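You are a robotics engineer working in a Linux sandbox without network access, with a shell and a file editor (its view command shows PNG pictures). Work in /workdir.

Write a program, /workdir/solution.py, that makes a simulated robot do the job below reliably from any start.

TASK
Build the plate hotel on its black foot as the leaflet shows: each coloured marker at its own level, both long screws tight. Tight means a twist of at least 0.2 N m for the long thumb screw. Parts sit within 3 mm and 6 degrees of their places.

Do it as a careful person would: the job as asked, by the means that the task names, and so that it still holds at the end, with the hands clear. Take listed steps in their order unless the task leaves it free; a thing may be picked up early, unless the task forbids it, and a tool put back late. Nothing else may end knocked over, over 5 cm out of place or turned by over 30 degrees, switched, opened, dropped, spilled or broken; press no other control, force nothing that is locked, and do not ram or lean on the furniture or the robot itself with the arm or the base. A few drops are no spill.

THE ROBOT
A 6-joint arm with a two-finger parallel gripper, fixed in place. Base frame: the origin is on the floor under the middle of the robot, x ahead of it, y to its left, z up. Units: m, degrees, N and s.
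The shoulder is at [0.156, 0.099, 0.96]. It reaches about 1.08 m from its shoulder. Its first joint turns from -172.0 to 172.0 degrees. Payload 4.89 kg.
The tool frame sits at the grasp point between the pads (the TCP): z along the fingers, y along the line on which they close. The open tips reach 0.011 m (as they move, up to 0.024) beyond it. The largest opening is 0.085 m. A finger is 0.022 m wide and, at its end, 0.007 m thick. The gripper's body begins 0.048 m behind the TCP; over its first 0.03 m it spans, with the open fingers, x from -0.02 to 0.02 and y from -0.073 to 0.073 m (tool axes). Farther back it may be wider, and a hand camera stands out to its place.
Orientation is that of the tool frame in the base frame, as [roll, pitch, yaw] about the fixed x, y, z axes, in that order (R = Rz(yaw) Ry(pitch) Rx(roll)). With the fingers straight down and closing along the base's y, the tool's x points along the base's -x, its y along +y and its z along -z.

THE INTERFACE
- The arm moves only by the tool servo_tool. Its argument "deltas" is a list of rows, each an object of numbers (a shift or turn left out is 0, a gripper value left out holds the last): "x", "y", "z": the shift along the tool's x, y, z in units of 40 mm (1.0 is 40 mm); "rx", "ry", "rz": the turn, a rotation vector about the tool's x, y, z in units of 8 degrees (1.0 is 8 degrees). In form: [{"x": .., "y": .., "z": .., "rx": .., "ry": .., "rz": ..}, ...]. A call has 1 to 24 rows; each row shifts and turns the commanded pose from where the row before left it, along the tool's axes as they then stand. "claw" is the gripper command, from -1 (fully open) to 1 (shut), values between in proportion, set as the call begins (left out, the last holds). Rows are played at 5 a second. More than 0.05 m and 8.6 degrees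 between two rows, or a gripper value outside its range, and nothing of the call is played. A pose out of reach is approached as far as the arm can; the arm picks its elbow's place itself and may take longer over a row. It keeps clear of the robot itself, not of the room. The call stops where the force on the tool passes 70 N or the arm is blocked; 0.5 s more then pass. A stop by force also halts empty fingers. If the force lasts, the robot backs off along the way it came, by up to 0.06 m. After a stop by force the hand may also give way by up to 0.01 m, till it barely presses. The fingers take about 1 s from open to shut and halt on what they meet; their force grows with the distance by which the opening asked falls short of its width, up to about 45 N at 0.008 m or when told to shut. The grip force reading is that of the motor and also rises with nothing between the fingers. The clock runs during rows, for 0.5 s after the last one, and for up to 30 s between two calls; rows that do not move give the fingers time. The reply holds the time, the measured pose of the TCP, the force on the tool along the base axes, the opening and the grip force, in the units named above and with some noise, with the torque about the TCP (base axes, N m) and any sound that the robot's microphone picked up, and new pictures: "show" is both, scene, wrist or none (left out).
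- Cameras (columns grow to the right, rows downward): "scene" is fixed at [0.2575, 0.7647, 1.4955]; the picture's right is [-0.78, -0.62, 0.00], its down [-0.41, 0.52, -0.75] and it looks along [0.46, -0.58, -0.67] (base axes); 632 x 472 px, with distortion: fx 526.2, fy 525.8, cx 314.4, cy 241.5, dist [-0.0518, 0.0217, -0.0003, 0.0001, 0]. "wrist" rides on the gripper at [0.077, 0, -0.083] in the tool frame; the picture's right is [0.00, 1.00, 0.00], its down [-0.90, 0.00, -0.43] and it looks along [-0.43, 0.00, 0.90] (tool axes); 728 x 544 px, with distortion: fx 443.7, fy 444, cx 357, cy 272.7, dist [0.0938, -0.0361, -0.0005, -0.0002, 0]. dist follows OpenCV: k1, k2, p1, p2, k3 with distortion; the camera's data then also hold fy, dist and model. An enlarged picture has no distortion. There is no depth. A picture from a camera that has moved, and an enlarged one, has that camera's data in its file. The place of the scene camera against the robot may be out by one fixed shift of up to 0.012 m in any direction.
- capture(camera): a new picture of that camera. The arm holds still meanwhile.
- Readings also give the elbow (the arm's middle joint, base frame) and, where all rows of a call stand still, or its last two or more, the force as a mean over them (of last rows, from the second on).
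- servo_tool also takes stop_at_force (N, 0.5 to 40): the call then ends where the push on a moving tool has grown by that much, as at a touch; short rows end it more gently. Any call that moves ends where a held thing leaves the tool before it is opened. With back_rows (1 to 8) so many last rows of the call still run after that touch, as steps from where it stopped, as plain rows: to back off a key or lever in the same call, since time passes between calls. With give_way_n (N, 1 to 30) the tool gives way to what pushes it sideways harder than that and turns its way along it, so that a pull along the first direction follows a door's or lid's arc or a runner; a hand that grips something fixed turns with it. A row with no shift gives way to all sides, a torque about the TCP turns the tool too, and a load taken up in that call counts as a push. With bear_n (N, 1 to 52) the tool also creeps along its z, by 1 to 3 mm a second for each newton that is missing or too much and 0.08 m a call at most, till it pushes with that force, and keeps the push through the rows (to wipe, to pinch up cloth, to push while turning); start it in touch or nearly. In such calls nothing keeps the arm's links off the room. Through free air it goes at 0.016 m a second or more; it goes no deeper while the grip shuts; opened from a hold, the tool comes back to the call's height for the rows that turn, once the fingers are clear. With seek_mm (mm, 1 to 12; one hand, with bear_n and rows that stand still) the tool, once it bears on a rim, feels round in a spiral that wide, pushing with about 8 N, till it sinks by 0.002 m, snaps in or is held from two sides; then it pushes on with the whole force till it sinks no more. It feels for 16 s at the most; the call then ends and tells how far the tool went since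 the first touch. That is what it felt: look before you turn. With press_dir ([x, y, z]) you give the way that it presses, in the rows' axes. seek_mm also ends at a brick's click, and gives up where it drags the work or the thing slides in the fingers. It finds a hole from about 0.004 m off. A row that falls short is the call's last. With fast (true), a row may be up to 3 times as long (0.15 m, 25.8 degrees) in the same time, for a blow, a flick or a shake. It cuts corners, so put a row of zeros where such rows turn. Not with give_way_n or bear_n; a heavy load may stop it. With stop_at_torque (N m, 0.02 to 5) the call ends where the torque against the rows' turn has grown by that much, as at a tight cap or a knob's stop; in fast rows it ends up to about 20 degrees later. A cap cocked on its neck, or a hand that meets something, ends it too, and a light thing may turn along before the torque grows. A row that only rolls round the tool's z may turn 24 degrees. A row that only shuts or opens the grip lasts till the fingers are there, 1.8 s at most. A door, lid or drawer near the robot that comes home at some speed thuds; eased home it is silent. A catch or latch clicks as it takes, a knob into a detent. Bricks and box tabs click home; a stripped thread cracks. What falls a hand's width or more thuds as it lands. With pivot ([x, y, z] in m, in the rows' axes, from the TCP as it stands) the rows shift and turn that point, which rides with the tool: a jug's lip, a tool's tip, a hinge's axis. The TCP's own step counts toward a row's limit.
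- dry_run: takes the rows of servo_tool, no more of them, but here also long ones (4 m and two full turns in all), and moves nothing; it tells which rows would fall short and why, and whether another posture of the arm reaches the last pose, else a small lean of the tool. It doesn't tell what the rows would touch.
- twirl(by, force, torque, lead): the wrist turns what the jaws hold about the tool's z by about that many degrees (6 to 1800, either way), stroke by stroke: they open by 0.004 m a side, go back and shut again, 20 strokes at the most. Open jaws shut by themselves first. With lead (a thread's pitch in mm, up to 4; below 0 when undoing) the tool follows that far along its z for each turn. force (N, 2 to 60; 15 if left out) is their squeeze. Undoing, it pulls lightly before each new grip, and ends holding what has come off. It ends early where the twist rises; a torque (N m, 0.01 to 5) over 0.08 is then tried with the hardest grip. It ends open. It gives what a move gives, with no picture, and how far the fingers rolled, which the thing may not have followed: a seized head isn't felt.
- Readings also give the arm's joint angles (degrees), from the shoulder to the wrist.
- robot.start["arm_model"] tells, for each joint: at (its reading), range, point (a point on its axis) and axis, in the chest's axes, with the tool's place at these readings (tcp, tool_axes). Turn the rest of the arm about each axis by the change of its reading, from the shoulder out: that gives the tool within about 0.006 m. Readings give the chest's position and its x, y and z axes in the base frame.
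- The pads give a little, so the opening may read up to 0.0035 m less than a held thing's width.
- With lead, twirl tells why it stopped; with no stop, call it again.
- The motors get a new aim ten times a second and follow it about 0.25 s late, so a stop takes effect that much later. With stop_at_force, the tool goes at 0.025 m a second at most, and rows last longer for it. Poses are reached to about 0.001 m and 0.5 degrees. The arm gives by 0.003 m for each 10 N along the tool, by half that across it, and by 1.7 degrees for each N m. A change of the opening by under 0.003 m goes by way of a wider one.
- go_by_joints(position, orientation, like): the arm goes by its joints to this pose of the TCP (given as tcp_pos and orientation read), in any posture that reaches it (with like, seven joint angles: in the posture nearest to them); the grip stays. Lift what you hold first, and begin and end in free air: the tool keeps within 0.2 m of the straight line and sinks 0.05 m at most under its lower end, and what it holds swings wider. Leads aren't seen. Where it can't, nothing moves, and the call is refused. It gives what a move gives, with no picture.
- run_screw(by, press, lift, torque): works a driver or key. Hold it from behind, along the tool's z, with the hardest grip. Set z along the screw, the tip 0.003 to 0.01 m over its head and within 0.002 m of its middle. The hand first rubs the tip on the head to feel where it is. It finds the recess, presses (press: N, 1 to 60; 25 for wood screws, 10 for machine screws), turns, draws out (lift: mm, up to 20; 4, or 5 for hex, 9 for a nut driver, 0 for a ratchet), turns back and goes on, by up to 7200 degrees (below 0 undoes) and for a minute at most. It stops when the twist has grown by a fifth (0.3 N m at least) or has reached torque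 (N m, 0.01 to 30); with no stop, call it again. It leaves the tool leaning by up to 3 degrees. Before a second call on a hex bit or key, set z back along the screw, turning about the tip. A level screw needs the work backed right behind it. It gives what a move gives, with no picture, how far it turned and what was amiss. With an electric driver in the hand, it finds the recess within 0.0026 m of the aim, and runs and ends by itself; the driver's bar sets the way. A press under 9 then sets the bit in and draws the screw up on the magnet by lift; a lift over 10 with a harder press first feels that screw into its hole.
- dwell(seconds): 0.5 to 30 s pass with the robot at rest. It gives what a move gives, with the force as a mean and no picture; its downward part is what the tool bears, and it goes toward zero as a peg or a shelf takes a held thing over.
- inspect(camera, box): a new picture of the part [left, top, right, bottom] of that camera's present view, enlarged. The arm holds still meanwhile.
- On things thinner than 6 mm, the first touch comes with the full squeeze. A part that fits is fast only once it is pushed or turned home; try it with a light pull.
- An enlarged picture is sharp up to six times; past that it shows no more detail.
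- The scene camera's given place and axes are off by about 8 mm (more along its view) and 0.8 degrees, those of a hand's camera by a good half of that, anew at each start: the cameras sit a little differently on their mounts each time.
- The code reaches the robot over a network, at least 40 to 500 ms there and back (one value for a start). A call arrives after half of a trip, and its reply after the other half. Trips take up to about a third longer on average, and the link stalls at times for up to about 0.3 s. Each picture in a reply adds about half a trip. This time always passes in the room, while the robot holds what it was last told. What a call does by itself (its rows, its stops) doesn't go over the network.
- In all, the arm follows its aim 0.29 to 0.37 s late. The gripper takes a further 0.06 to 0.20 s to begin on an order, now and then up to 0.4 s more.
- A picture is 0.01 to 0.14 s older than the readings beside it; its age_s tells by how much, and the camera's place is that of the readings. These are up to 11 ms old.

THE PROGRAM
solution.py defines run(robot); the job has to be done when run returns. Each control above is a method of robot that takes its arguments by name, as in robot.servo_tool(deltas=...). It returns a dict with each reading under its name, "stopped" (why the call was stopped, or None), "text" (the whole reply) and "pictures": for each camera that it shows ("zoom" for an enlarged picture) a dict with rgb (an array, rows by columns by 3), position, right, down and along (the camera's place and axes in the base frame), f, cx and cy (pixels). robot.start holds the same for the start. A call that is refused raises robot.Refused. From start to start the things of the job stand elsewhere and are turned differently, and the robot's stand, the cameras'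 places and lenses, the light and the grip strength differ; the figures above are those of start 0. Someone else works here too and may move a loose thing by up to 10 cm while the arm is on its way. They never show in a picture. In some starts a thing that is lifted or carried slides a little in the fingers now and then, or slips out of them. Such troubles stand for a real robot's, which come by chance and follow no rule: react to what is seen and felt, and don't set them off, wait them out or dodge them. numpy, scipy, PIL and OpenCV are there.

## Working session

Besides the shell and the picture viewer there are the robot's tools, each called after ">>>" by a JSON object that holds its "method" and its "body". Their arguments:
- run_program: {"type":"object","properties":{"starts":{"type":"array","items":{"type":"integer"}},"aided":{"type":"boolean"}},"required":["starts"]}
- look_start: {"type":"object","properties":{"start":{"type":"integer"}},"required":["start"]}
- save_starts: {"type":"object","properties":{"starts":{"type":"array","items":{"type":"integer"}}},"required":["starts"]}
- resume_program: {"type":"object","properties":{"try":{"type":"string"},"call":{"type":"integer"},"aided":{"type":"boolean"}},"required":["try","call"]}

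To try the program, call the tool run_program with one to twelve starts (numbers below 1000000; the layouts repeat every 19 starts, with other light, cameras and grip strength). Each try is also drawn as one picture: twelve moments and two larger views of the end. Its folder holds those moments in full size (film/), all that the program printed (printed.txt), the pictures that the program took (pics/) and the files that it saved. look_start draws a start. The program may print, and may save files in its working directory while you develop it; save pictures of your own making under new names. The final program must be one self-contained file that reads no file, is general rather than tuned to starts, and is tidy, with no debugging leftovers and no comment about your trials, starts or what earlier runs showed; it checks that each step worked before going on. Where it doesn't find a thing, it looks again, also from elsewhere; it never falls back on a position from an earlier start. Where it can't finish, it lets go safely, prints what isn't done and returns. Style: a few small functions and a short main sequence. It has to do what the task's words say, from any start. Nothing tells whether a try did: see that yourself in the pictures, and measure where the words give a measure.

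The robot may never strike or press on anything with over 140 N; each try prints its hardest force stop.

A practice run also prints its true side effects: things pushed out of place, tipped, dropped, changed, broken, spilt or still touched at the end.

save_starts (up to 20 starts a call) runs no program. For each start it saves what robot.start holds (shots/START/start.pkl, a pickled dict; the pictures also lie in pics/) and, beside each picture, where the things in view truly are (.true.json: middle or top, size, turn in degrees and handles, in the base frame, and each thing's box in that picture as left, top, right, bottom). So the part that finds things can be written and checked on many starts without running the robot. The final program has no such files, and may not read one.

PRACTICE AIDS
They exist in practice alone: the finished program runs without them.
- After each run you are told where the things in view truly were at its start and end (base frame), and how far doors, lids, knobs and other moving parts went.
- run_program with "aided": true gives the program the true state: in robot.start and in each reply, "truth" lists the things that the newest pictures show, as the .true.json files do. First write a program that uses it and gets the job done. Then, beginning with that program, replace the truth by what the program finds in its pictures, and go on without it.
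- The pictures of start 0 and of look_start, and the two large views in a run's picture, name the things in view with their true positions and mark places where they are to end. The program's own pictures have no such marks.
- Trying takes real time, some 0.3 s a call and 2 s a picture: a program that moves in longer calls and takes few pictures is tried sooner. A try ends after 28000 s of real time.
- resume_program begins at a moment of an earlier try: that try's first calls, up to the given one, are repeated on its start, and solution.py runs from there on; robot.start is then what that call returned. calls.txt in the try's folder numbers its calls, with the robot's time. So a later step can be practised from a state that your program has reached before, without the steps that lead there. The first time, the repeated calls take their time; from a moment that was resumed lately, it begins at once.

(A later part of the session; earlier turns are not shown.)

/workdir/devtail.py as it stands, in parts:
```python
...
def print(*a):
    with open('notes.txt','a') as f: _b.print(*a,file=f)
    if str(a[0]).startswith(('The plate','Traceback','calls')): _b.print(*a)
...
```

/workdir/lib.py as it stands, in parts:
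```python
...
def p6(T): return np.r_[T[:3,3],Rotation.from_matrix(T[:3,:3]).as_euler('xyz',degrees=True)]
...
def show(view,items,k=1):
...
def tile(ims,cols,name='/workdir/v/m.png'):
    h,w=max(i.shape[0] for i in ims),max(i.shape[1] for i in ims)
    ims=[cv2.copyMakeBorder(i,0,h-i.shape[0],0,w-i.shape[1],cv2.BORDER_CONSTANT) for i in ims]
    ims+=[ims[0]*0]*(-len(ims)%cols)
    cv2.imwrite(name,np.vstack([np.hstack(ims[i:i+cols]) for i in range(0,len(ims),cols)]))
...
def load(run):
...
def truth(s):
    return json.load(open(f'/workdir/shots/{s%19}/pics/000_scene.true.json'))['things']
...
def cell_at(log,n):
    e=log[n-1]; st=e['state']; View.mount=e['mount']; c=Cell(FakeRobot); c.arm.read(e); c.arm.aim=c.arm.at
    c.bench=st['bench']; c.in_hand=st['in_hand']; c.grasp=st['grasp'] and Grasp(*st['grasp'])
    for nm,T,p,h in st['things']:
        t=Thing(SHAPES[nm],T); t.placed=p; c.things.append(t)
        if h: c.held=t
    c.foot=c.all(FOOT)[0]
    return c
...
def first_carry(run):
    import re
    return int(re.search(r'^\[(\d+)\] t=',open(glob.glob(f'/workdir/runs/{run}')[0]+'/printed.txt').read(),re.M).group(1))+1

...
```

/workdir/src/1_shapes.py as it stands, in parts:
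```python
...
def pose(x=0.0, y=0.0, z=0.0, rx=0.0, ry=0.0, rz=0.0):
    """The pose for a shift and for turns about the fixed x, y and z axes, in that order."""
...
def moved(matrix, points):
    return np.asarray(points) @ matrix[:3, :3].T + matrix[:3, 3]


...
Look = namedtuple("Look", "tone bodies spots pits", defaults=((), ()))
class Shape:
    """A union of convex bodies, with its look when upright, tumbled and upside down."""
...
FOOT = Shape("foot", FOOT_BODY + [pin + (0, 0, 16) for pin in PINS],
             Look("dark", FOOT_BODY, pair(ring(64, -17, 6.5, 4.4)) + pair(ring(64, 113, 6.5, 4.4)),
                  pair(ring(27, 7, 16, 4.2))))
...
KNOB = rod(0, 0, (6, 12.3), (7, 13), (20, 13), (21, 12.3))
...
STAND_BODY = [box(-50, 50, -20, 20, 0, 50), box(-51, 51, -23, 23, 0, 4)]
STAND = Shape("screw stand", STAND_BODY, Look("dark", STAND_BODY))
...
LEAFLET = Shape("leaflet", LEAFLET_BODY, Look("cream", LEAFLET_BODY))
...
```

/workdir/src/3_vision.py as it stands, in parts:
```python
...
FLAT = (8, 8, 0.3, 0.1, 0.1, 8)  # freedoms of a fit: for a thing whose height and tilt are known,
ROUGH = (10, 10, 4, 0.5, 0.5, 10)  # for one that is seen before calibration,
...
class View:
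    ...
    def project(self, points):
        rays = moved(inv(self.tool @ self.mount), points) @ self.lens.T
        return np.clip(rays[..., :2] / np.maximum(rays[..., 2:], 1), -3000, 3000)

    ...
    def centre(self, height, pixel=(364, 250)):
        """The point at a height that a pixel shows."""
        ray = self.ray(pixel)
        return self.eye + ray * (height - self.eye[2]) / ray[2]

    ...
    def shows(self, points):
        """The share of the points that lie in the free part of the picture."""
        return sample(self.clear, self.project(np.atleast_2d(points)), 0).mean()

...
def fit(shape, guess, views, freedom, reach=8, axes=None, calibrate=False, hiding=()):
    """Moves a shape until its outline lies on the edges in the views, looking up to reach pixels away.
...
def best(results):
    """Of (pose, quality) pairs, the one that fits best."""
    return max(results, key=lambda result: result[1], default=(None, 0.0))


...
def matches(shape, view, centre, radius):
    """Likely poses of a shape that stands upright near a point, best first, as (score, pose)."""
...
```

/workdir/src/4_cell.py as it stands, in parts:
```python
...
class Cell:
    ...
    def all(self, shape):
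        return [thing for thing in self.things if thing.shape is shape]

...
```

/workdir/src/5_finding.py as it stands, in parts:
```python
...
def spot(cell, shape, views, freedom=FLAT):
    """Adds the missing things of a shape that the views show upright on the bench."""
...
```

```bash
cd /workdir; cat src/6_handling.py src/7_job.py
```

```text
# ---------------------------------------------------------------- taking and placing

HOVER = 45


def crowding(cell, tool, opening, cloud):
    """A cost for how near the robot comes to things on its way down to a tool pose."""
    cost = 0
    for height in (0, 20, HOVER):
        gaps = cell.robot_gaps(backed(tool, height), opening, cloud)
        if gaps.min() < 0.8 or abs(tool[2, 1]) > 0.8:
            return np.inf
        cost = max(cost, np.exp(-gaps / 2).sum())
    return cost


def can_take(cell, shape, where, choices, cloud):
    return any(crowding(cell, where @ spin @ grasp.pose, grasp.opening, cloud) < 25
               for grasp in choices if grasp.opening - grasp.width > 8 for spin in shape.spins)


def release_height(cell, goal, grasp):
    """How far short of a goal the hand must let go, so that the fingertips touch nothing."""
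    seat = goal[2, 3] if goal[2, 2] > 0.9 else cell.bench
    return max(0, seat + 1.2 - moved(goal @ grasp.pose, hand(grasp.width).bodies[0])[:, 2].min())


def plan(cell, thing, choices, goals):
    """The best free way to bring a thing to one of the goals, as (its pose, grasp, goal), or None."""
    here, there, known = cell.cloud(), cell.cloud(thing), {}
    headroom = 240 if thing.shape is SCREW else HOVER
    least, way = 60, None
    for grasp, spin in product(sorted(choices, key=lambda grasp: grasp.cost), thing.shape.spins):
        start = thing.pose @ spin @ grasp.pose
        cost = grasp.cost + effort(cell.arm.aim, start) / 4
        cost += crowding(cell, start, grasp.opening, here) if cost < least else 0
        for goal in goals if cost < least else ():
            key = (grasp.opening, *(goal @ grasp.pose).round(2).ravel())
            if key not in known:
                short = release_height(cell, goal, grasp)
                end = raised(goal, short) @ grasp.pose
                fits = short < 6 and in_reach(raised(end, headroom))
                known[key] = short / 2 + crowding(cell, end, grasp.opening, there) if fits else np.inf
            if cost + known[key] < least:
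                total = cost + known[key] + effort(start, goal @ grasp.pose) / 4
                if total < least:
                    least, way = total, (thing.pose @ spin, grasp, goal)
    return way


def confirm(cell, thing, freedom=FLAT, axes=None):
    """Refines a thing's pose with a picture from where the hand is."""
    where, quality = refit(thing.shape, thing.pose, [cell.snap()], freedom, axes)
    print("   confirm", thing.shape.name, offset(thing.pose, where), round(quality, 2))  # DEV
    if quality < (0.45 if thing.pose[2, 2] > 0.999 else 0.25) or apart(where, thing.pose) > 10:
        raise Trouble(f"the {thing.shape.name} is not where it should be")
    thing.pose = where


def way_out(cell, thing):
    """The pose to draw a thing to, from which it is free to rise."""
    if thing.shape is SCREW and thing.pose[2, 2] > 0.9:
        return thing.pose @ pose(z=55)
    cloud = cell.cloud(thing)

    def room(shift, shares):
        way = [pose(*share * shift) @ thing.pose for share in shares]
        way += [raised(way[-1], height) for height in range(10, 200, 10)]
        return min(0.5, *(cell.gaps(thing.shape, where, cloud).min() for where in way))

    up = np.array([0, 0, 25])
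    if room(up, [1]) < 0.5:
        aside = [shift for rise in (40, 12) for shift in ring(0, 0, rise, 60)]
        return pose(*max(aside, key=lambda shift: room(shift, (0.15, 0.3, 0.6, 1)))) @ thing.pose
    return pose(*up) @ thing.pose


def pick(cell, thing, grasp):
    """Takes a thing and lifts it clear of what it stood on or in."""
    arm = cell.arm
    cell.travel(backed(thing.pose @ grasp.pose, HOVER), grasp.opening)
    if thing.shape is SCREW and thing.pose[2, 2] > 0.9:
        confirm(cell, thing, (0.5, 0.5, 0.5, 2, 2, 0), thing.pose @ pose(z=-158))
    else:
        confirm(cell, thing)
    tool = thing.pose @ grasp.pose
    arm.settle(backed(tool, 28))
    arm.follow([tool], 5, stop_at_force=5)
    if apart(arm.at, tool) < 3:
        x, _, z = offset(arm.at, tool)[:3]
        cell.held, cell.grasp, cell.in_hand = thing, grasp, pose(x, 0, z) @ inv(grasp.pose)
        arm.grip(0)
        print("   gripped", offset(tool, arm.at), arm.opening)  # DEV
        if cell.holding():
            if not arm.follow([way_out(cell, thing) @ grasp.pose], 5, stop_at_force=15):
                raise Trouble(f"the {thing.shape.name} did not come up")
            return
    release(cell, grasp.opening)
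    raise Trouble(f"the fingers did not get round the {thing.shape.name}")


def hold_view(cell):
    """A picture of the held thing, and upright axes between the pads with y across them."""
    view = cell.snap()
    if not cell.holding():
        raise Trouble(f"the {cell.held.shape.name} has left the fingers")
    return view, pose(*moved(view.tool, (0, 0, 15)), rz=np.degrees(np.arctan2(-view.tool[0, 1], view.tool[1, 1])))


def check_hold(cell):
    """Measures how the held thing lies in the fingers."""
    (view, pads), where, quality = hold_view(cell), None, 0
    for x, z in ((0, 0), (0, -4), (0, -8), (-4, -2), (4, -2)):
        if quality < 0.75:
            guess = pads @ pose(x, 0, z) @ inv(pads) @ view.tool @ cell.in_hand
            where, quality = best([(where, quality), fit(cell.held.shape, guess, [view], IN_HAND, 12, pads)])
    print("   hold", offset(pads, where @ inv(view.tool @ cell.in_hand) @ pads), round(quality, 2))  # DEV
    if quality > 0.5:
        cell.in_hand = inv(view.tool) @ where


def release(cell, opening):
    cell.arm.grip(opening)
    cell.held = None
    cell.arm.follow([backed(cell.arm.aim, HOVER)], 12)


def put(cell, goal):
    """Lowers the held thing onto its goal until it is felt to sit, and lets go."""
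    arm, thing = cell.arm, cell.held
    above = 25 if thing.shape is SHELF else 14
    short = release_height(cell, goal, cell.grasp)
    cell.travel(raised(goal, above + 10) @ inv(cell.in_hand))
    for _ in range(4):
        check_hold(cell)
        tool = goal @ inv(cell.in_hand)
        arm.settle(raised(tool, above))
        arm.follow([raised(tool, short or -3)], 3, stop_at_force=6)
        print("   put", thing.shape.name, (arm.at @ cell.in_hand)[:3, 3] - goal[:3, 3], round(short, 1))  # DEV
        if cell.holding() and arm.at[2, 3] - tool[2, 3] > short + 2.5:
            arm.feel()
            print("   felt", (arm.at @ cell.in_hand)[:3, 3] - goal[:3, 3])  # DEV
        if arm.at[2, 3] - tool[2, 3] < short + 2.5:
            thing.pose = goal
            release(cell, cell.grasp.opening)
            return confirm(cell, thing)
        arm.follow([raised(arm.at, tool[2, 3] + above + 10 - arm.at[2, 3])], 8)
    raise Trouble(f"the {thing.shape.name} would not go down")


def carry(cell, thing, choices, goals):
    """Brings a thing to one of the goals. False if there is no free way."""
    way = plan(cell, thing, choices, [goal @ spin for goal in goals for spin in thing.shape.spins])
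    if way:
        cell.sought = thing
        thing.pose, grasp, goal = way
        print(f"[{len(LOG.log)}] t={LOG.log[-1].get('t')} carry", thing.shape.name, p6(thing.pose), "to", p6(goal), "cost", round(grasp.cost, 1), posture(thing.pose @ grasp.pose)[3:])  # DEV
        pick(cell, thing, grasp)
        (insert if thing.shape is SCREW else put)(cell, goal)
        cell.sought = None
    return bool(way)


# ---------------------------------------------------------------- making awkward things ready

def seat(cell, level, upper=False):
    """The pose of a level's shelf, or of the block on it."""
    return cell.foot.pose @ pose(z=16 + 36 * level + 14 * upper)


def tower(cell):
    """Points on the finished tower."""
    return np.vstack([moved(seat(cell, level, shape is SPACER), shape.surface()[::2])
                      for level in range(5) for shape in (SHELF, SPACER)])


def is_ready(cell, thing):
    """Whether a thing stands so that it can be taken even with the tower built."""
    ghost = tower(cell)
    return (thing.pose[2, 2] > 0.7 and cell.gaps(thing.shape, raised(thing.pose, 5), ghost).min() > 15
            and can_take(cell, thing.shape, thing.pose, HANDLING[thing.shape].usual, np.vstack([cell.cloud(thing), ghost])))


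def free_places(cell, thing, stance, choices):
    """Poses on the bench near a thing, in that stance and clear of all else, from which it could be taken."""
    shape, cloud = thing.shape, np.vstack([cell.cloud(thing), tower(cell)])
    places = [cell.foot.pose @ pose(x, y) for x, y in product(range(-400, 521, 40), range(-160, 161, 40))]
    for place, turn in product(sorted(places, key=lambda place: apart(place, thing.pose)), range(0, 360, 45)):
        where = place @ pose(rz=turn) @ stance
        over_edge = moved(inv(cell.foot.pose) @ where, shape.corners)[:, 1].min() < WORK_AREA[:, 1].min()
        if (not over_edge and cell.gaps(shape, raised(where, 1), cloud).min() > 18
                and can_take(cell, shape, where, choices, cloud)):
            yield where


def improve(cell, thing):
    """Brings a thing to the best place and stance that one move can give it. False if there is none."""
    usual, makeshift, rests = HANDLING[thing.shape]
    holes = [hole for hole in sockets(cell) if thing.shape in MARKERS
             and all(apart(hole, other.pose) > 18 for other in cell.things if other.shape in MARKERS)]
    return carry(cell, thing, usual + makeshift, holes) or any(
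        carry(cell, thing, usual + makeshift, list(islice(free_places(cell, thing, *rest), 24))) for rest in rests)


def make_ready(cell, thing):
    """Moves a thing, or what is in its way, until it is ready."""
    for _ in range(5):
        near = [other for other in cell.loose() if cdist(other.surface(), [thing.middle]).min() < 60]
        near.sort(key=lambda other: norm(other.middle - thing.middle))
        if is_ready(cell, thing) or not any(improve(cell, other) for other in near):
            return


# ---------------------------------------------------------------- the screws

THREAD = 6  # how far a screw that rests on its thread stands above its seat
TWIST = 0.32  # N m, well over the 0.2 that counts as tight


def check_tip(cell, head):
    """Measures where the held screw's tip hangs over the head block; returns how far the block seems shifted."""
    view, pads = hold_view(cell)
    swings = [pads @ pose(ry=swing) @ inv(pads) @ view.tool @ cell.in_hand for swing in (0, -1.5, 1.5, -3, 3)]
    where, quality = best(fit(TIP, guess, [view], (0, 0, 0, 1, 1, 0), 8, pads) for guess in swings)
    print("   tip", offset(view.tool @ cell.in_hand @ pose(z=-180), where @ pose(z=-180)), round(quality, 2))  # DEV
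    if quality > 0.5:
        cell.in_hand = inv(view.tool) @ where
    hiding = [moved(screw, body) for screw in [where] + [other.pose for other in cell.all(SCREW) if other.placed]
              for body in (KNOB * 1.15, rod(0, 0, (-183, 4), (0, 4)))]
    seen, quality = fit(HEAD, head.pose, [view], (1, 1, 0, 0, 0, 0), 5, hiding=hiding)
    print("   head", offset(head.pose, seen), round(quality, 2))  # DEV
    return seen @ inv(head.pose) if quality > 0.6 else np.eye(4)


def insert(cell, goal):
    """Lowers the held screw through the stack onto its thread, and lets go."""
    arm, screw, head = cell.arm, cell.held, cell.all(HEAD)[0]
    over_middle = pose(*(head.middle - goal[:3, 3])[:2], 200 - THREAD) @ goal
    cell.travel(over_middle @ inv(cell.in_hand))
    for x, y in ((0, 0), (0, 0), (1.5, 0), (-1.5, 0), (0, 1.5), (0, -1.5), (3, 0), (-3, 0)):
        tool = check_tip(cell, head) @ goal @ pose(x, y) @ inv(cell.in_hand)
        arm.follow([raised(tool, 196 - THREAD)], 10)
        arm.settle(raised(tool, 188 - THREAD))
        if arm.follow([raised(tool, 10)], 5, stop_at_force=4):
            arm.follow([raised(tool, -2)], 1.5, stop_at_force=4)
        print("   inserted", arm.at[:3, 3] - tool[:3, 3])  # DEV
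        if arm.at[2, 3] - tool[2, 3] < 11:
            screw.pose = goal
            release(cell, cell.grasp.opening)
            return confirm(cell, screw, (2, 2, 1, 0, 0, 0))
        if not arm.follow([raised(tool, 200 - THREAD)], 5, stop_at_force=15):
            break
        arm.follow([over_middle @ inv(cell.in_hand)], 10)
    raise Trouble("the screw would not go in")


def twist(reply):
    """The twist in N m at which a twirl ended, or 0 if none stopped it."""
    reason = reply["stopped"] or ""
    figure = re.search(r"([\d.]+) N m", reason)
    return float(figure[1]) if figure else TWIST * ("torque asked" in reason)


def tighten(cell, hole):
    """Turns the screw in a hole down from above. True if it ran in and then twice took a twist that makes it tight."""
    arm, turned, stops = cell.arm, 0, 0
    tool = pose(*moved(hole, (0, 0, THREAD + 4 + tip_reach(26)))) @ DOWN
    cell.travel(raised(tool, HOVER), 40)
    arm.settle(raised(tool, 25))
    arm.follow([tool], 5, stop_at_force=5)
    for _ in range(8 if apart(arm.at, tool) < 3 else 0):
        reply = arm.read(arm.robot.twirl(by=1800, lead=0.8, torque=TWIST))
        print("   twirl", reply["fingers rolled"], reply["strokes"], arm.at[:3, 3] - tool[:3, 3], reply["stopped"])  # DEV
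        turned += reply["fingers rolled"]
        stops += twist(reply) > 0.21 and turned > 1200
        if stops == 2:
            break
    arm.aim = arm.at
    arm.follow([raised(arm.at, HOVER)], 12)
    return stops == 2


# ---------------------------------------------------------------- the job

def let_go(cell):
    """Frees the hand after a trouble: what is still held goes back to where it was taken from."""
    arm = cell.arm
    if cell.holding():
        tool = cell.held.pose @ inv(cell.in_hand)
        try:
            cell.travel(raised(tool, 55))
        except Trouble:
            tool = raised(arm.at, cell.bench - arm.at[2, 3])
        arm.follow([tool], 5, stop_at_force=6)
        if cell.holding():
            arm.grip(cell.grasp.opening)
    if cell.held:
        cell.held = None
        arm.follow([raised(arm.at, HOVER)], 12)


def unmoved(thing, views):
    """Whether one of the views shows a thing where it was."""
    return any(fit(thing.shape, thing.pose, [view], (2, 2, 0, 0, 0, 1), 3)[1] > 0.6
               for view in views if view.shows(thing.middle))


def recover(cell, shape, goal):
    """Frees the hand after a trouble, forgets what is no longer seen in its place and finds it anew."""
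    let_go(cell)
    views = overview(cell)
    cell.things = [thing for thing in cell.things if thing.placed or thing.shape in (FOOT, LEAFLET)
                   or (thing is not cell.sought and thing.shape not in (STAND, SCREW) and unmoved(thing, views))]
    find_stand(cell, views)
    if shape is SCREW:
        for screw in [screw for screw in cell.all(SCREW) if not screw.placed]:
            if not screw_is_at(cell, screw.pose):
                cell.things.remove(screw)
        if missing(cell, SCREW) and screw_is_at(cell, goal):
            cell.things.append(Thing(SCREW, goal))
    print("   lost", [shape.name for shape in (*STOCK, RACK, STAND) if missing(cell, shape)])  # DEV
    survey(cell, views, [])


def fetch(cell, shape, goal):
    """Brings a loose thing of a shape to a goal, and returns it; one that lies on others goes first."""
    usual, makeshift, _ = HANDLING[shape]
    things = sorted((thing for thing in cell.all(shape) if not thing.placed),
                    key=lambda thing: apart(thing.pose, goal) - 1000 * (abs(thing.pose[2, 3] - cell.bench) > 2))
    for thing in things:
        if any(norm(offset(thing.pose @ spin, goal)) < (9 if shape in MARKERS else 2.5) for spin in shape.spins):
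            return thing
        for other in cell.loose():
            if other is not thing:
                make_ready(cell, other)
        if carry(cell, thing, usual, [goal]):
            return thing
        make_ready(cell, thing)
        if carry(cell, thing, usual, [goal]) or carry(cell, thing, makeshift, [goal]):
            return thing
    raise Trouble(f"no {shape.name} was found that can be taken")


def install(cell, shape, goal):
    """Puts a thing of a shape in its place in the hotel; after a trouble, looks round and tries again."""
    for attempt in range(8):
        try:
            if attempt:
                recover(cell, shape, goal)
            thing = fetch(cell, shape, goal)
            thing.placed = True
            return thing
        except Trouble as trouble:
            print(f"Looking again: {trouble}.")
    raise Trouble(f"a {shape.name} could not be put in its place")


def get_bearings(cell):
    """Calibrates the camera on the foot and finds all things."""
    far = find_foot(cell) + overview(cell)
    find_stand(cell, far, ROUGH)
    close = calibrate(cell, far)
    for shape in (SHELF, SPACER, HEAD):
        spot(cell, shape, far[-4:])
    survey(cell, far[-4:], close)
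    for t in cell.things: print("  ", t.shape.name, p6(t.pose))  # DEV


def build(cell):
    get_bearings(cell)
    for level, marker in enumerate(MARKERS):
        shelf = install(cell, SHELF, seat(cell, level))
        install(cell, marker, shelf.pose @ TAB)
        block = install(cell, SPACER if level < 4 else HEAD, seat(cell, level, upper=True))
    for x in (-27, 27):
        hole = block.pose @ pose(x, 7, 14)
        install(cell, SCREW, raised(hole, THREAD))
        if not (tighten(cell, hole) or tighten(cell, hole)):
            raise Trouble("a screw could not be tightened")


def run(robot):
    cell = Cell(robot)
    home = cell.arm.at
    try:
        build(cell)
        cell.travel(home)
        print("The plate hotel is built.")
    except (Trouble, robot.Refused) as trouble:
        let_go(cell)
        print(f"The plate hotel is not finished: {trouble}.")
```

```bash
cd /workdir; cat lib.py; echo ------; cat t4.py; echo ------; cat t5.py; echo -----; cat devtail.py; cat pr.sh; ls runs
```

```text
import glob,pickle,json,sys,time
exec(''.join(open(f).read() for f in sorted(glob.glob('/workdir/src/[0-9]_*.py'))))
np.set_printoptions(precision=1,suppress=True,linewidth=170)
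def p6(T): return np.r_[T[:3,3],Rotation.from_matrix(T[:3,:3]).as_euler('xyz',degrees=True)]
def tool_of(r): return pose(*1000*np.array(r['tcp_pos']),*r['orientation'])
def show(view,items,k=1):
    im=np.clip(view.rgb[:,:,::-1]*130,0,255).astype(np.uint8).copy()
    im[view.clear==0]//=2
    im=cv2.resize(im,None,fx=k,fy=k,interpolation=cv2.INTER_CUBIC)
    for shape,T,*txt in items:
        P,N=outline(shape.look_in(T),T,view); uv=view.project(moved(T,P))
        if not len(P): continue
        m,f=edge_offsets(view.tone(shape.look_in(T).tone),uv,N,2)
        for p,ok in zip((uv+.5)*k-.5,f&(abs(m)<1.2)): cv2.circle(im,tuple(p.round().astype(int).tolist()),k//2,(0,255,0) if ok else (0,0,255),-1)
        if txt: cv2.putText(im,str(txt[0]),tuple((uv.mean(0)*k).astype(int).tolist()),0,0.45,(0,255,255),1)
    return im
def tile(ims,cols,name='/workdir/v/m.png'):
    h,w=max(i.shape[0] for i in ims),max(i.shape[1] for i in ims)
    ims=[cv2.copyMakeBorder(i,0,h-i.shape[0],0,w-i.shape[1],cv2.BORDER_CONSTANT) for i in ims]
    ims+=[ims[0]*0]*(-len(ims)%cols)
    cv2.imwrite(name,np.vstack([np.hstack(ims[i:i+cols]) for i in range(0,len(ims),cols)]))
MOUNT0=View.mount.copy()
def load(run):
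    run=glob.glob(f'/workdir/runs/{run}')[0]
    log=pickle.load(open(run+'/log.pkl','rb')); files=sorted(glob.glob(run+'/pics/*_wrist.png'),key=lambda f:int(f.split('/')[-1].split('_')[0])); files=[f for f in files if '/000_' not in f]
    es=[(i+1,e) for i,e in enumerate(log) if 'wrist' in e['pics']]
    assert len(es)==len(files),(len(es),len(files))
    View.mount=log[-1]['mount']
    def mk(i):
        n,e=es[i]; v=View(dict(e['pics']['wrist'],rgb=cv2.imread(files[i])[:,:,::-1]),tool_of(e),1000*e['opening']); v.n=n; v.e=e; return v
    View.casts.clear()
    if len(es)>9: [mk(i) for i in range(5)]; View.casts*=10
    return log,es,mk
def truth(s):
    return json.load(open(f'/workdir/shots/{s%19}/pics/000_scene.true.json'))['things']
class FakeRobot:
    start=dict(tcp_pos=[.5,0,1.15],orientation=[180,0,180],opening=.085)

SHAPES={s.name:s for s in [FOOT,SHELF,SPACER,HEAD,SCREW,RACK,STAND,LEAFLET,*MARKERS]}
def cell_at(log,n):
    e=log[n-1]; st=e['state']; View.mount=e['mount']; c=Cell(FakeRobot); c.arm.read(e); c.arm.aim=c.arm.at
    c.bench=st['bench']; c.in_hand=st['in_hand']; c.grasp=st['grasp'] and Grasp(*st['grasp'])
    for nm,T,p,h in st['things']:
        t=Thing(SHAPES[nm],T); t.placed=p; c.things.append(t)
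        if h: c.held=t
    c.foot=c.all(FOOT)[0]
    return c
def getlog(run): return pickle.load(open(glob.glob(f'/workdir/runs/{run}')[0]+'/log.pkl','rb'))
def first_carry(run):
    import re
    return int(re.search(r'^\[(\d+)\] t=',open(glob.glob(f'/workdir/runs/{run}')[0]+'/printed.txt').read(),re.M).group(1))+1

class _L: log=[{}]
LOG=_L
def fake_carry(cell,thing,choices,goals):
    t0=time.time(); way=plan(cell,thing,choices,[g@s for g in goals for s in thing.shape.spins])
    if way:
        w,g,goal=way; d=g.pose[:3,2]
        print('    move',thing.shape.name,p6(w)[:3],'tilt %.0f'%np.degrees(np.arccos(np.clip(w[2,2],-1,1))),'->',p6(goal)[:3],'tilt %.0f'%np.degrees(np.arccos(np.clip(goal[2,2],-1,1))),'lean %.0f'%np.degrees(np.arccos(-d[2])),'w',g.width,g.opening,'crowd %.1f'%crowding(cell,w@g.pose,g.opening,cell.cloud()),'%.1fs'%(time.time()-t0))
        thing.pose=goal; cell.arm.aim=raised(goal@g.pose,45)
    return bool(way)
import re
TNAME={'shelf':'hotel shelf','spacer':'spacer block','head block':'head block','screw':'long thumb screw'}
def unknown_truth(c,name,e):
    out=[]
    for t in e.get('truth') or []:
        if t['name']==TNAME[name]:
            p=1000*np.array(t['centre'])
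            if all(norm(k.middle-p)>5 for k in c.all(SHAPES[name])): out.append((p,t.get('tilt'),t.get('yaw')))
    return out
def stray_cases(pattern,names=('shelf','spacer','head block')):
    for r in sorted(glob.glob('/workdir/runs/'+pattern)):
        run=r.split('/')[-1]
        for m in re.finditer(r'\[(\d+)\] stray (shelf|spacer|head block|screw) (\[.*?\]) (.*) ([-\d.]+)$',open(r+'/notes.txt').read(),re.M):
            if m[2] in names: yield run,int(m[1]),m[2],np.array(m[3][1:-1].split(),float),float(m[5])
------
import lib
from lib import *
cases=pickle.load(open('cases.pkl','rb')); cur=None; ims=[]
sel=eval(sys.argv[1]) if len(sys.argv)>1 else slice(None)
for k in (range(len(cases))[sel] if isinstance(sel,slice) else sel):
    run,n,name,place,(P,tilt,yaw)=cases[k]
    if run!=cur: log,es,mk=load(run); cur=run
    c=cell_at(log,n); views=[mk(i) for i,(m,e) in enumerate(es) if m<=n and m>n-9][-4:]; sh=SHAPES[name]; t0=time.time()
    w,q=examine(c,sh,views,place)
    if w is None: print(k,run[-3:],n,name,'NONE',tilt); ims+=[show(v,[]) for v in views]; continue
    tl=lambda w:np.degrees(np.arccos(np.clip(w[2,2],-1,1)))
    other=max([qq for ww,qq in lib.RES if norm(offset(ww,w))>12],default=0)
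    err=norm(moved(w,sh.middle)-P)
    print(k,run[-3:],n,name,'tilt %d/%.0f err %.1f q %.2f other %.2f first %d %.0fs'%(tilt,tl(w),err,q,other,[norm(offset(ww,w))<5 for ww,_ in lib.RES].index(True),time.time()-t0),'BAD' if err>4 or abs(tl(w)-tilt)>4 else '',flush=True)
    ims+=[show(v,[(sh,w)]) for v in views]
if len(ims)<=12: tile([cv2.resize(i,None,fx=.62,fy=.62,interpolation=cv2.INTER_AREA) for i in ims],4)
------
import lib
from lib import *
if sys.argv[1]=='make':
    out=[]
    for r in sorted(glob.glob('runs/019_*')):
        run=r[5:]; txt=open(r+'/notes.txt').read(); log=getlog(run); seen=set()
        for m in re.finditer(r'(?:lost|missing) [^\n]*\n(?:   marker[^\n]*\n)*   \[(\d+)\] stray (shelf|spacer)',txt):
            n=int(m[1]); ps=[i+1 for i,e in enumerate(log[:n]) if 'wrist' in e['pics']][-8:-4]
            if any(log[i-1]['tcp_pos'][2]<1.15 for i in ps): continue
            c=cell_at(log,n); T=[t for i in ps for t in unknown_truth(c,m[2],log[i-1])]
            if T and (tuple((T[0][0]/8).round()),round(log[ps[0]-1]['orientation'][1]/15)) not in seen: seen.add((tuple((T[0][0]/8).round()),round(log[ps[0]-1]['orientation'][1]/15))); out.append((run,n,m[2],ps,T))
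    pickle.dump(out,open('far.pkl','wb')); print(len(out)); sys.exit()
cur=None
for k,(run,n,name,ps,T) in list(enumerate(pickle.load(open('far.pkl','rb'))))[eval(sys.argv[1])]:
    if run!=cur: log,es,mk=load(run); cur=run
    c=cell_at(log,n); views=[mk(i) for i,(m,e) in enumerate(es) if m in ps]; sh=SHAPES[name]; t0=time.time()
    F=search(c,sh,views,moved(c.foot.pose,WORK_AREA),7); L=[]
    for w in F:
        p=moved(w,sh.middle)
        if all(norm(p-o)>120 for o in L): L.append(p)
    errs=[int(min(norm(p-t[0]) for t in T)) for p in L[:3]]
    print(k,run[-3:],n,name,T[0][1],errs,'%.2f'%lib.TOP,'%.0fs'%(time.time()-t0),'' if errs and errs[0]<70 else ('BAD',L[:1],T[0][0]),flush=True)
-----


# ======== development logging (not part of the final program)
import pickle as _pickle, time as _time, traceback as _tb
np.set_printoptions(precision=1, suppress=True, linewidth=170)
def p6(T): return np.r_[T[:3,3],Rotation.from_matrix(T[:3,:3]).as_euler('xyz',degrees=True)]
_CELL=[]
import builtins as _b, warnings as _w
_w.simplefilter('ignore')
def print(*a):
    with open('notes.txt','a') as f: _b.print(*a,file=f)
    if str(a[0]).startswith(('The plate','Traceback','calls')): _b.print(*a)
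_init=Cell.__init__
def _i(s,r): _init(s,r); _CELL.append(s)
Cell.__init__=_i
def _state():
    if not _CELL: return None
    c=_CELL[-1]
    return dict(things=[(t.shape.name,t.pose.copy(),t.placed,t is c.held or t is c.sought) for t in c.things],bench=c.bench,in_hand=c.in_hand,grasp=c.grasp and tuple(c.grasp))
class _Logged:
    def __init__(s, robot):
        s._r, s.start, s.Refused, s.log, s.notes = robot, robot.start, robot.Refused, [], []
    def __getattr__(s, name):
        def call(**kw):
            r = getattr(s._r, name)(**kw)
            e = {k: v for k, v in r.items() if k != 'pictures'}
            e['pics'] = {c: {k: v for k, v in p.items() if k != 'rgb'} for c, p in (r.get('pictures') or {}).items()}
            e.update(call=name, kw=kw, mount=View.mount.copy(), state=_state()); s.log.append(e)
            st=r.get('stopped')
            if st and name!='twirl' and 'changed by as much' not in st and 'it sank' not in st: print(f'   [{len(s.log)}] t={r.get("t")} STOP:', st.split(';')[0], r.get('tcp_pos'))
            return r
        return call
def resume_from(run, call):
    """Patches the program to go on from a logged state."""
    global get_bearings, install
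    e=_pickle.load(open(f'/workdir/runs/{run}/log.pkl','rb'))[call-1]
    shapes={s.name:s for s in [FOOT,SHELF,SPACER,HEAD,SCREW,RACK,STAND,LEAFLET,*MARKERS]}
    def get_bearings(c):
        View.mount=e['mount']; st=e['state']; c.bench=st['bench']; c.in_hand=st['in_hand']; c.grasp=st['grasp'] and Grasp(*st['grasp'])
        for n,T,p,h in st['things']:
            t=Thing(shapes[n],T); t.placed=p; c.things.append(t)
            if h: c.held=c.sought=t
        c.foot=c.all(FOOT)[0]; c.snap()
    global fetch
    _fetch=fetch
    def fetch(c,shape,goal):
        if c.held: raise Trouble('resumed while holding')
        return _fetch(c,shape,goal)
    _install=install
    def install(c,shape,goal):
        for t in c.all(shape):
            if t.placed and apart(t.pose,goal)<10: return t
        return _install(c,shape,goal)
_run = run
def run(robot):
    global LOG
    LOG = _Logged(robot); t0 = _time.time()
    try: _run(LOG)
    except Exception: print(_tb.format_exc())
    finally:
        _pickle.dump(LOG.log, open('log.pkl', 'wb')); print('calls', len(LOG.log), 'sim', LOG.log[-1].get('t'), 'real', round(_time.time() - t0), 'cpu', round(_time.process_time()))
#!/bin/bash
cat /workdir/runs/$1/notes.txt | cut -c1-190 | sed 's/  */ /g; s/\[ /[/g'
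002_start0
003_start0
004_start0
005_start9
006_start0
007_start0
008_start1
009_start1
010_start0
012_start0
012_start1
012_start2
013_start0
013_start1
013_start2
014_start0
014_start1
014_start2
014_start3
014_start4
014_start5
014_start6
014_start7
014_start8
014_start9
015_start5
015_start8
016_start5
017_start190
017_start191
017_start192
017_start193
017_start196
017_start197
017_start199
017_start200
017_start201
017_start202
017_start205
017_start207
018_start191
019_start209
019_start210
019_start211
019_start212
019_start213
019_start218
019_start220
019_start222
019_start223
019_start225
019_start226
019_start227
```

View /workdir/start0/pics/000_scene.png

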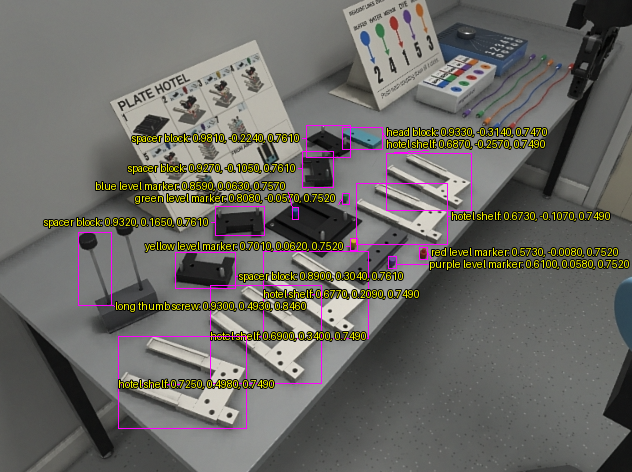

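```bash
cd /workdir; (OMP_NUM_THREADS=1 python3 t4.py 'slice(0,21)' > o1.txt 2>&1 &) ; OMP_NUM_THREADS=1 python3 t4.py 'slice(21,41)' > o2.txt 2>&1; sleep 15; cat o1.txt o2.txt
```

```text
0 209 215 spacer tilt 56/56 err 1.1 q 0.74 other 0.36 first 3 4s 
1 209 311 shelf tilt 0/0 err 0.6 q 0.99 other 0.66 first 0 4s 
2 209 340 shelf tilt 178/178 err 0.5 q 0.99 other 0.66 first 0 5s 
3 209 406 spacer tilt 0/0 err 0.5 q 0.95 other 0.34 first 0 3s 
4 210 212 spacer tilt 45/46 err 0.0 q 0.82 other 0.37 first 1 3s 
5 210 280 shelf tilt 13/13 err 0.5 q 0.84 other 0.59 first 0 5s 
6 210 340 spacer tilt 3/4 err 0.5 q 0.62 other 0.36 first 1 4s 
7 211 216 spacer tilt 60/60 err 1.0 q 0.82 other 0.44 first 2 4s 
8 211 345 shelf tilt 178/178 err 0.6 q 0.98 other 0.68 first 0 5s 
9 212 231 shelf tilt 0/0 err 0.4 q 0.99 other 0.62 first 0 4s 
10 212 239 spacer tilt 3/4 err 1.4 q 0.81 other 0.32 first 1 3s 
11 212 283 shelf tilt 7/8 err 0.9 q 0.88 other 0.60 first 0 4s 
12 212 369 shelf tilt 178/178 err 0.5 q 0.98 other 0.65 first 0 6s 
13 212 512 shelf tilt 0/0 err 0.7 q 0.98 other 0.63 first 0 5s 
14 212 577 shelf tilt 0/0 err 0.5 q 0.96 other 0.57 first 0 4s 
15 212 765 shelf tilt 0/0 err 0.4 q 0.94 other 0.59 first 0 5s 
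16 213 185 spacer tilt 3/3 err 0.2 q 0.70 other 0.43 first 1 4s 
17 213 231 shelf tilt 178/178 err 0.3 q 0.94 other 0.62 first 0 4s 
18 218 161 shelf tilt 0/0 err 0.7 q 1.01 other 0.65 first 0 4s 
19 218 186 shelf tilt 0/0 err 0.6 q 1.01 other 0.70 first 0 5s 
20 218 294 spacer tilt 0/0 err 0.6 q 0.95 other 0.40 first 1 3s 
21 218 367 shelf tilt 0/0 err 0.8 q 1.01 other 0.66 first 0 5s 
22 220 160 spacer tilt 53/54 err 1.7 q 0.68 other 0.28 first 3 3s 
23 220 248 spacer tilt 46/47 err 1.7 q 0.78 other 0.35 first 1 3s 
24 220 291 spacer tilt 41/41 err 1.4 q 0.73 other 0.36 first 0 3s 
25 220 699 shelf tilt 90/32 err 232.4 q 0.24 other 0.22 first 8 5s BAD
26 220 708 spacer tilt 0/0 err 1.0 q 0.87 other 0.30 first 1 5s 
27 222 50 spacer tilt 90/90 err 0.1 q 0.88 other 0.47 first 0 4s 
28 222 249 spacer tilt 0/0 err 1.0 q 0.89 other 0.32 first 0 3s 
29 222 290 shelf tilt 0/0 err 0.5 q 0.98 other 0.67 first 0 4s 
30 222 350 spacer tilt 0/0 err 1.3 q 0.85 other 0.45 first 2 3s 
31 223 195 spacer tilt 0/0 err 0.5 q 0.91 other 0.36 first 1 3s 
32 223 280 spacer tilt 3/3 err 0.4 q 0.69 other 0.40 first 5 4s 
33 223 354 spacer tilt 0/0 err 0.6 q 0.92 other 0.36 first 3 4s 
34 225 132 spacer tilt 0/0 err 0.9 q 0.91 other 0.47 first 1 3s 
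35 225 211 spacer tilt 20/20 err 1.3 q 0.74 other 0.27 first 3 4s 
36 225 325 shelf tilt 0/0 err 1.2 q 1.01 other 0.69 first 0 4s 
37 225 404 spacer tilt 90/89 err 1.1 q 0.84 other 0.55 first 0 4s 
38 225 441 spacer tilt 90/91 err 1.0 q 0.87 other 0.47 first 0 4s 
39 225 474 spacer tilt 90/90 err 1.2 q 0.85 other 0.42 first 0 3s 
40 227 319 shelf tilt 178/178 err 0.8 q 0.97 other 0.63 first 0 4s 
```

```bash
cd /workdir; cat > t6.py <<'E'
from lib import *
ims=[]
for run in sys.argv[1:]:
    log,es,mk=load(run); n=first_carry(run) if 0 else None
    k=[i for i,e in enumerate(log) if e['state'] and e['state']['bench']!=740][0]
    c=cell_at(log,k+1); V=[mk(i) for i,(m,e) in enumerate(es) if m<=k][:-4]
    T=[1000*np.array(t['centre']) for v in V for t in v.e['truth'] if 'screw' in t['name']]
    P=np.mean(T,0); P[2]=c.bench
    for v in V:
        if v.shows(P):
            h=matches(STAND,v,v.centre(c.bench),400)
            r=[(i,round(s,2)) for i,(s,w) in enumerate(h) if norm((moved(w,STAND.middle)-P)[:2])<25]
            w,q=best(fit(STAND,g,[v],ROUGH,6) for _,g in matches(STAND,v,P,15)[:1])
            print(run,v.n,r,q,w is not None and (p6(w),v.shows(moved(w,STAND.corners))))
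            if w is not None:
                u=v.project(P).astype(int); im=show(v,[(STAND,w)],2); x,y=np.clip(2*u-200,0,[1456-400,1088-400]); ims.append(im[y:y+400,x:x+400])
tile(ims,4)
E
python3 t6.py 019_start211 019_start220 019_start223 019_start225 019_start209
```

```text
019_start211 4 [(25, np.float32(0.71))] 0.5818181818181818 (array([845.9, 410.9, 740.1,   0. ,   0. , 121.7]), np.float64(1.0))
019_start220 4 [(2, np.float32(1.21))] 0.5882352941176471 (array([786.2, 361.4, 739.1,   0.1,   0. ,  62.6]), np.float64(1.0))
019_start220 6 [(10, np.float32(0.91))] 0.4925373134328358 (array([787.1, 362.9, 739. ,   0. ,  -0. ,  62.3]), np.float64(0.9375))
019_start223 4 [(4, np.float32(0.99))] 0.5660377358490566 (array([825. , 428.4, 739.3,   0. ,  -0. ,  91.9]), np.float64(1.0))
019_start223 6 [(11, np.float32(0.84))] 0.46153846153846156 (array([824.1, 444.8, 739.8,   0. ,  -0. ,  91.4]), np.float64(0.8125))
019_start225 4 [(3, np.float32(1.06))] 0.5740740740740741 (array([709.9, 364.7, 739.4,   0.1,   0. ,  81.7]), np.float64(1.0))
019_start225 6 [(64, np.float32(0.56)), (96, np.float32(0.47)), (113, np.float32(0.44))] 0.0 (array([726. , 369. , 738.9,   0. ,   0. ,  40. ]), np.float64(0.75))
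019_start209 4 [(2, np.float32(1.11))] 0.5094339622641509 (array([924.2, 475.6, 740.3,   0. ,   0. ,  73. ]), np.float64(1.0))
019_start209 6 [(21, np.float32(0.77)), (25, np.float32(0.71))] 0.23728813559322035 (array([950.6, 499.5, 740.7,  -0. ,  -0. ,  38.8]), np.float64(1.0))
```

View /workdir/v/m.png

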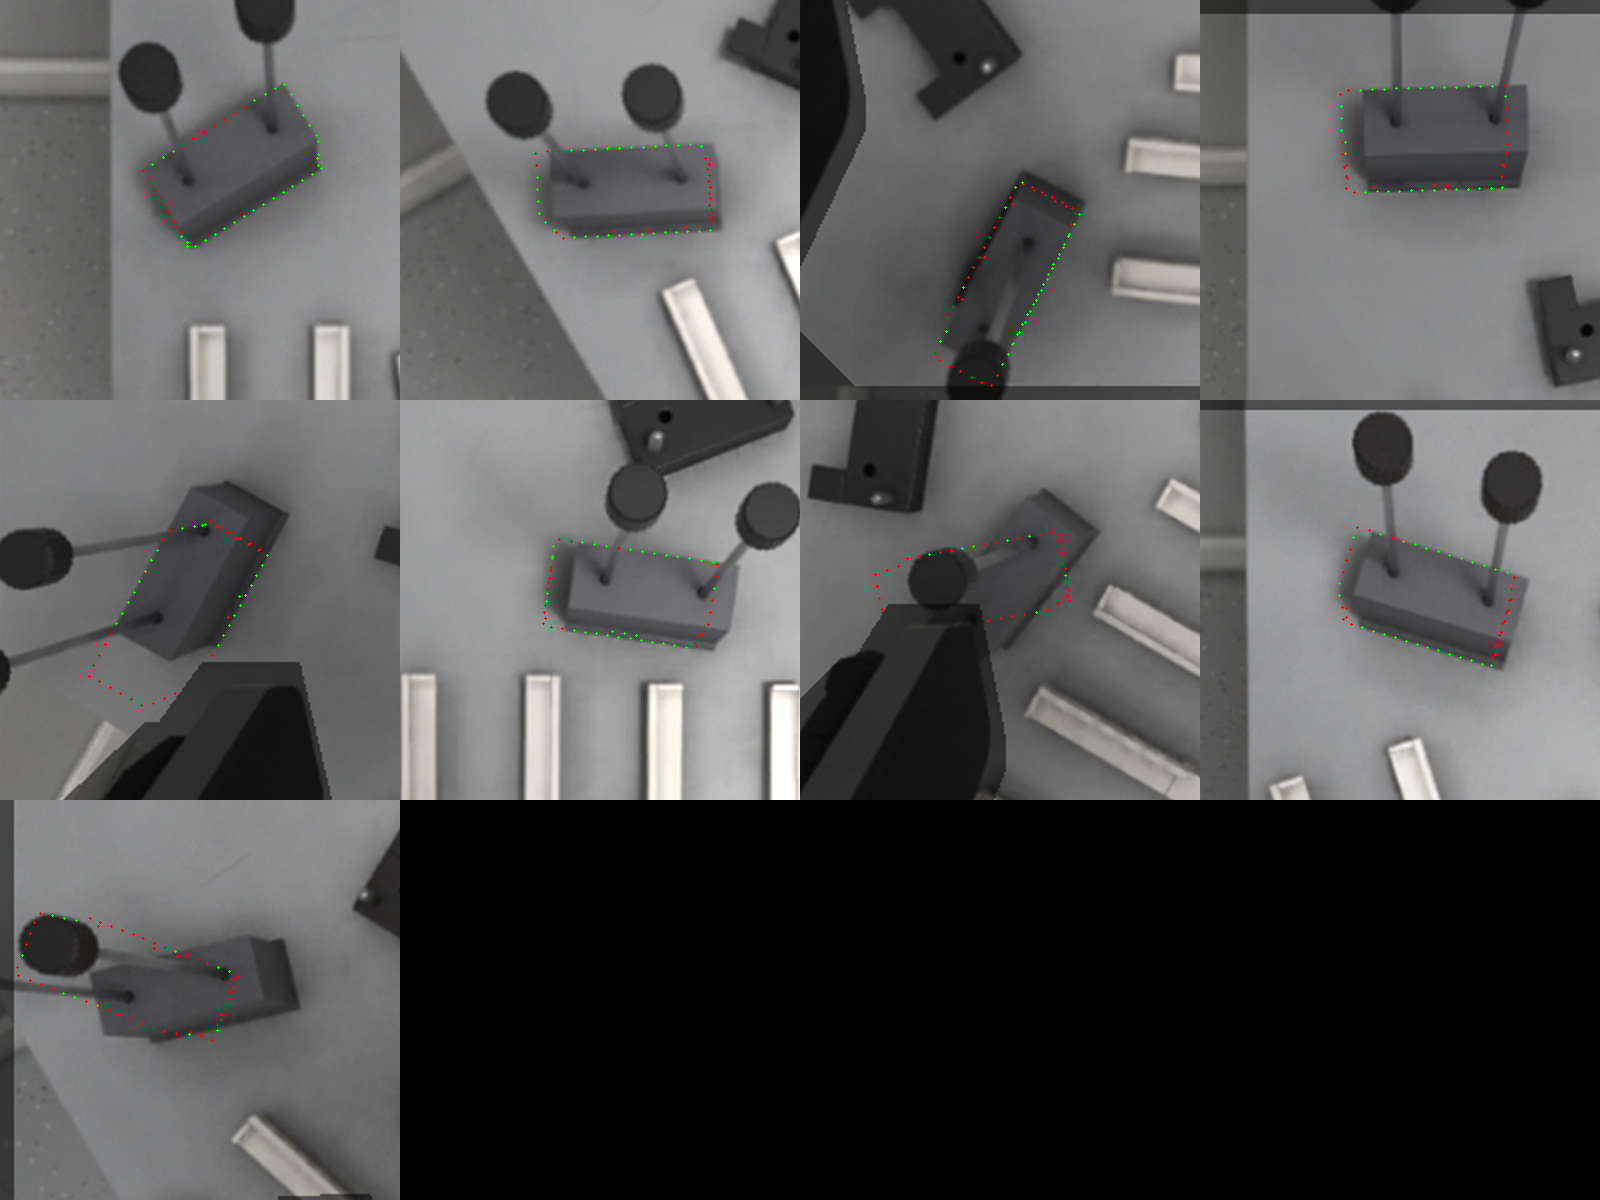

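```bash
cd /workdir; python3 - <<'E'
import json,collections
from lib import *
print(collections.Counter(t['name'] for t in truth(0)))
for s in range(19):
    T=truth(s); F=[t for t in T if 'foot' in t['name']]
    print(s,[ (t['name'][:6],np.round(1000*np.array(t['centre']))) for t in T if 'screw' in t['name'] or 'foot' in t['name'] or 'stand' in t['name']])
E
grep -h "stray screw" runs/019_*/notes.txt | awk '{print $NF}' | sort | tr '\n' ' '; grep -h "^   foot" runs/019_*/notes.txt;  grep -h "screw stand\|  rack" runs/019_*/notes.txt | grep -v lost
```

```text
Counter({'hotel shelf': 5, 'spacer block': 4, 'red level marker': 1, 'yellow level marker': 1, 'green level marker': 1, 'blue level marker': 1, 'purple level marker': 1, 'head block': 1, 'long thumb screw': 1})
0 [('long t', array([930., 493., 846.]))]
1 [('long t', array([920., 493., 846.]))]
2 [('long t', array([832., 435., 846.]))]
3 [('long t', array([926., 433., 846.]))]
4 [('long t', array([954., 354., 846.]))]
5 [('long t', array([908., 462., 846.]))]
6 [('long t', array([848., 369., 846.]))]
7 [('long t', array([776., 285., 846.]))]
8 [('long t', array([893., 378., 846.]))]
9 [('long t', array([956., 508., 846.]))]
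10 [('long t', array([847., 357., 846.]))]
11 [('long t', array([796., 380., 846.]))]
12 [('long t', array([790., 400., 846.]))]
13 [('long t', array([940., 401., 846.]))]
14 [('long t', array([825., 443., 846.]))]
15 [('long t', array([865., 326., 846.]))]
16 [('long t', array([711., 379., 846.]))]
17 [('long t', array([881., 446., 846.]))]
18 [('long t', array([986., 457., 846.]))]
0.0 0.0 0.0 0.0 0.0 0.0 0.0 0.0 0.0 0.0 0.2 0.21 0.22 0.23 0.25 0.25 0.28 0.28 0.34 0.43 0.53 0.58 0.63 0.65 0.68 0.68 0.69 0.69 0.7 0.7 0.7 0.7 0.7    foot [770.   50.2 739.9  -0.    0.  -89.9]
   foot [819.9   0.2 739.8  -0.   -0.  -90. ]
   foot [720.2 -49.9 739.9  -0.   -0.  -89.9]
   foot [770.1 -50.  739.7  -0.    0.  -90. ]
   foot [770.1 -99.9 740.   -0.    0.  -90. ]
   foot [769.9  50.  739.5  -0.    0.  -90. ]
   foot [670.1 -99.9 738.7  -0.   -0.  -89.9]
   foot [819.9 -50.  740.5  -0.   -0.  -90. ]
   foot [620.1   0.1 739.2  -0.   -0.  -90. ]
   foot [620.2  -0.1 738.9  -0.    0.  -90. ]
   foot [669.8   0.3 740.2  -0.   -0.  -90. ]
   foot [770.    0.2 739.3  -0.   -0.  -90. ]
   screw stand [922.2 466.3 739.9   0.    0.   73.1]
   rack [648.2  50.1 739.8  -0.   -0.   90.1]
   screw stand [918.1 465.  739.8   0.    0.   83.6]
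   rack [698.    0.4 739.8  -0.   -0.   89.9]
   rack [606.  -51.3 739.5  -0.    0.   90.2]
   screw stand [922.5 404.6 739.7   0.    0.   82. ]
   rack [648.  -50.  739.4  -0.    0.   90. ]
   screw stand [944.2 327.7 740.    0.    0.   70.2]
   rack [648.1 -99.9 739.9  -0.   -0.   90. ]
   screw stand [955.5 479.6 739.5   0.   -0.   90.1]
   rack [664.7  43.6 739.6   0.    0.   85.8]
   screw stand [783.1 354.9 738.7   0.   -0.   62.7]
   rack [ 548.5 -100.2  739.1   -0.     0.    90.1]
   screw stand [947.  373.2 740.5  -0.   -0.  104.6]
   rack [698.  -50.  740.4  -0.    0.   89.9]
   rack [498.3   0.2 739.1  -0.   -0.   90. ]
   screw stand [825.6 414.6 739.2   0.   -0.   91.7]
   rack [498.4   0.  738.8  -0.   -0.   90. ]
   screw stand [708.2 351.  738.9   0.    0.   81.7]
   screw stand [874.7 419.  740.2   0.    0.   77.4]
   rack [547.9   0.1 740.1  -0.    0.   90.1]
   screw stand [990.  429.3 739.3  -0.   -0.   98. ]
   rack [648.2  -0.1 739.6  -0.    0.   90. ]
```

```bash
cd /workdir; cat > t6.py <<'E'
from lib import *
KN=[KNOB+(x,0,185) for x in (-30,30)]
S2=Shape("screw stand", STAND_BODY+KN, Look("dark", KN))
for run in sys.argv[1:]:
    run=run.split('/')[-1]
    log,es,mk=load(run)
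    k=[i for i,e in enumerate(log) if e['state'] and e['state']['bench']!=740][0]
    V=[mk(i) for i,(m,e) in enumerate(es) if m<=k]
    T=np.unique([1000*np.array(t['centre']) for v in V for t in v.e['truth'] if 'screw' in t['name']],axis=0); P=(T.min(0)+T.max(0))/2
    out=[]
    for kk,far,fr in ((es[len(V)-5][0]+1,V[:-4],ROUGH),(k+1,V[-8:-4],FLAT)):
      for sh in (STAND,S2):
        c=cell_at(log,kk); c.things=[t for t in c.things if t.shape in (FOOT,LEAFLET)]
        spot(c,sh,far,fr); out.append([round(norm((t.pose[:3,3]-P)[:2])) for t in c.all(sh)])
    print(run,out,[round(v.shows(moved(pose(*P[:2],740,rz=90),np.vstack(KN))),2) for v in V[:-4]],flush=True)
E
(OMP_NUM_THREADS=1 python3 t6.py runs/019_* > o1.txt 2>&1 &); OMP_NUM_THREADS=1 python3 t6.py runs/017_* > o2.txt 2>&1; sleep 10; cat o1.txt o2.txt
```

```text
019_start209 [[23], [26], [28], [31]] [np.float64(0.0), np.float64(0.97), np.float64(0.06), np.float64(0.0), np.float64(0.0)]
019_start210 [[27], [32], [28], [32]] [np.float64(0.0), np.float64(1.0), np.float64(0.0), np.float64(0.0), np.float64(0.0)]
017_start190 [[24], [28], [27], [32]] [np.float64(0.0), np.float64(0.0), np.float64(0.0), np.float64(0.0), np.float64(1.0)]
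017_start191 [[25], [30], [28], [32]] [np.float64(0.0), np.float64(0.0), np.float64(0.0), np.float64(0.0), np.float64(1.0)]
Traceback (most recent call last):
  File "/workdir/t6.py", line 7, in <module>
    k=[i for i,e in enumerate(log) if e['state'] and e['state']['bench']!=740][0]
      ~~~~~~~~~~~~~~~~~~~~~~~~~~~~~~~~~~~~~~~~~~~~~~~~~~~~~~~~~~~~~~~~~~~~~~~~^^^
IndexError: list index out of range
```

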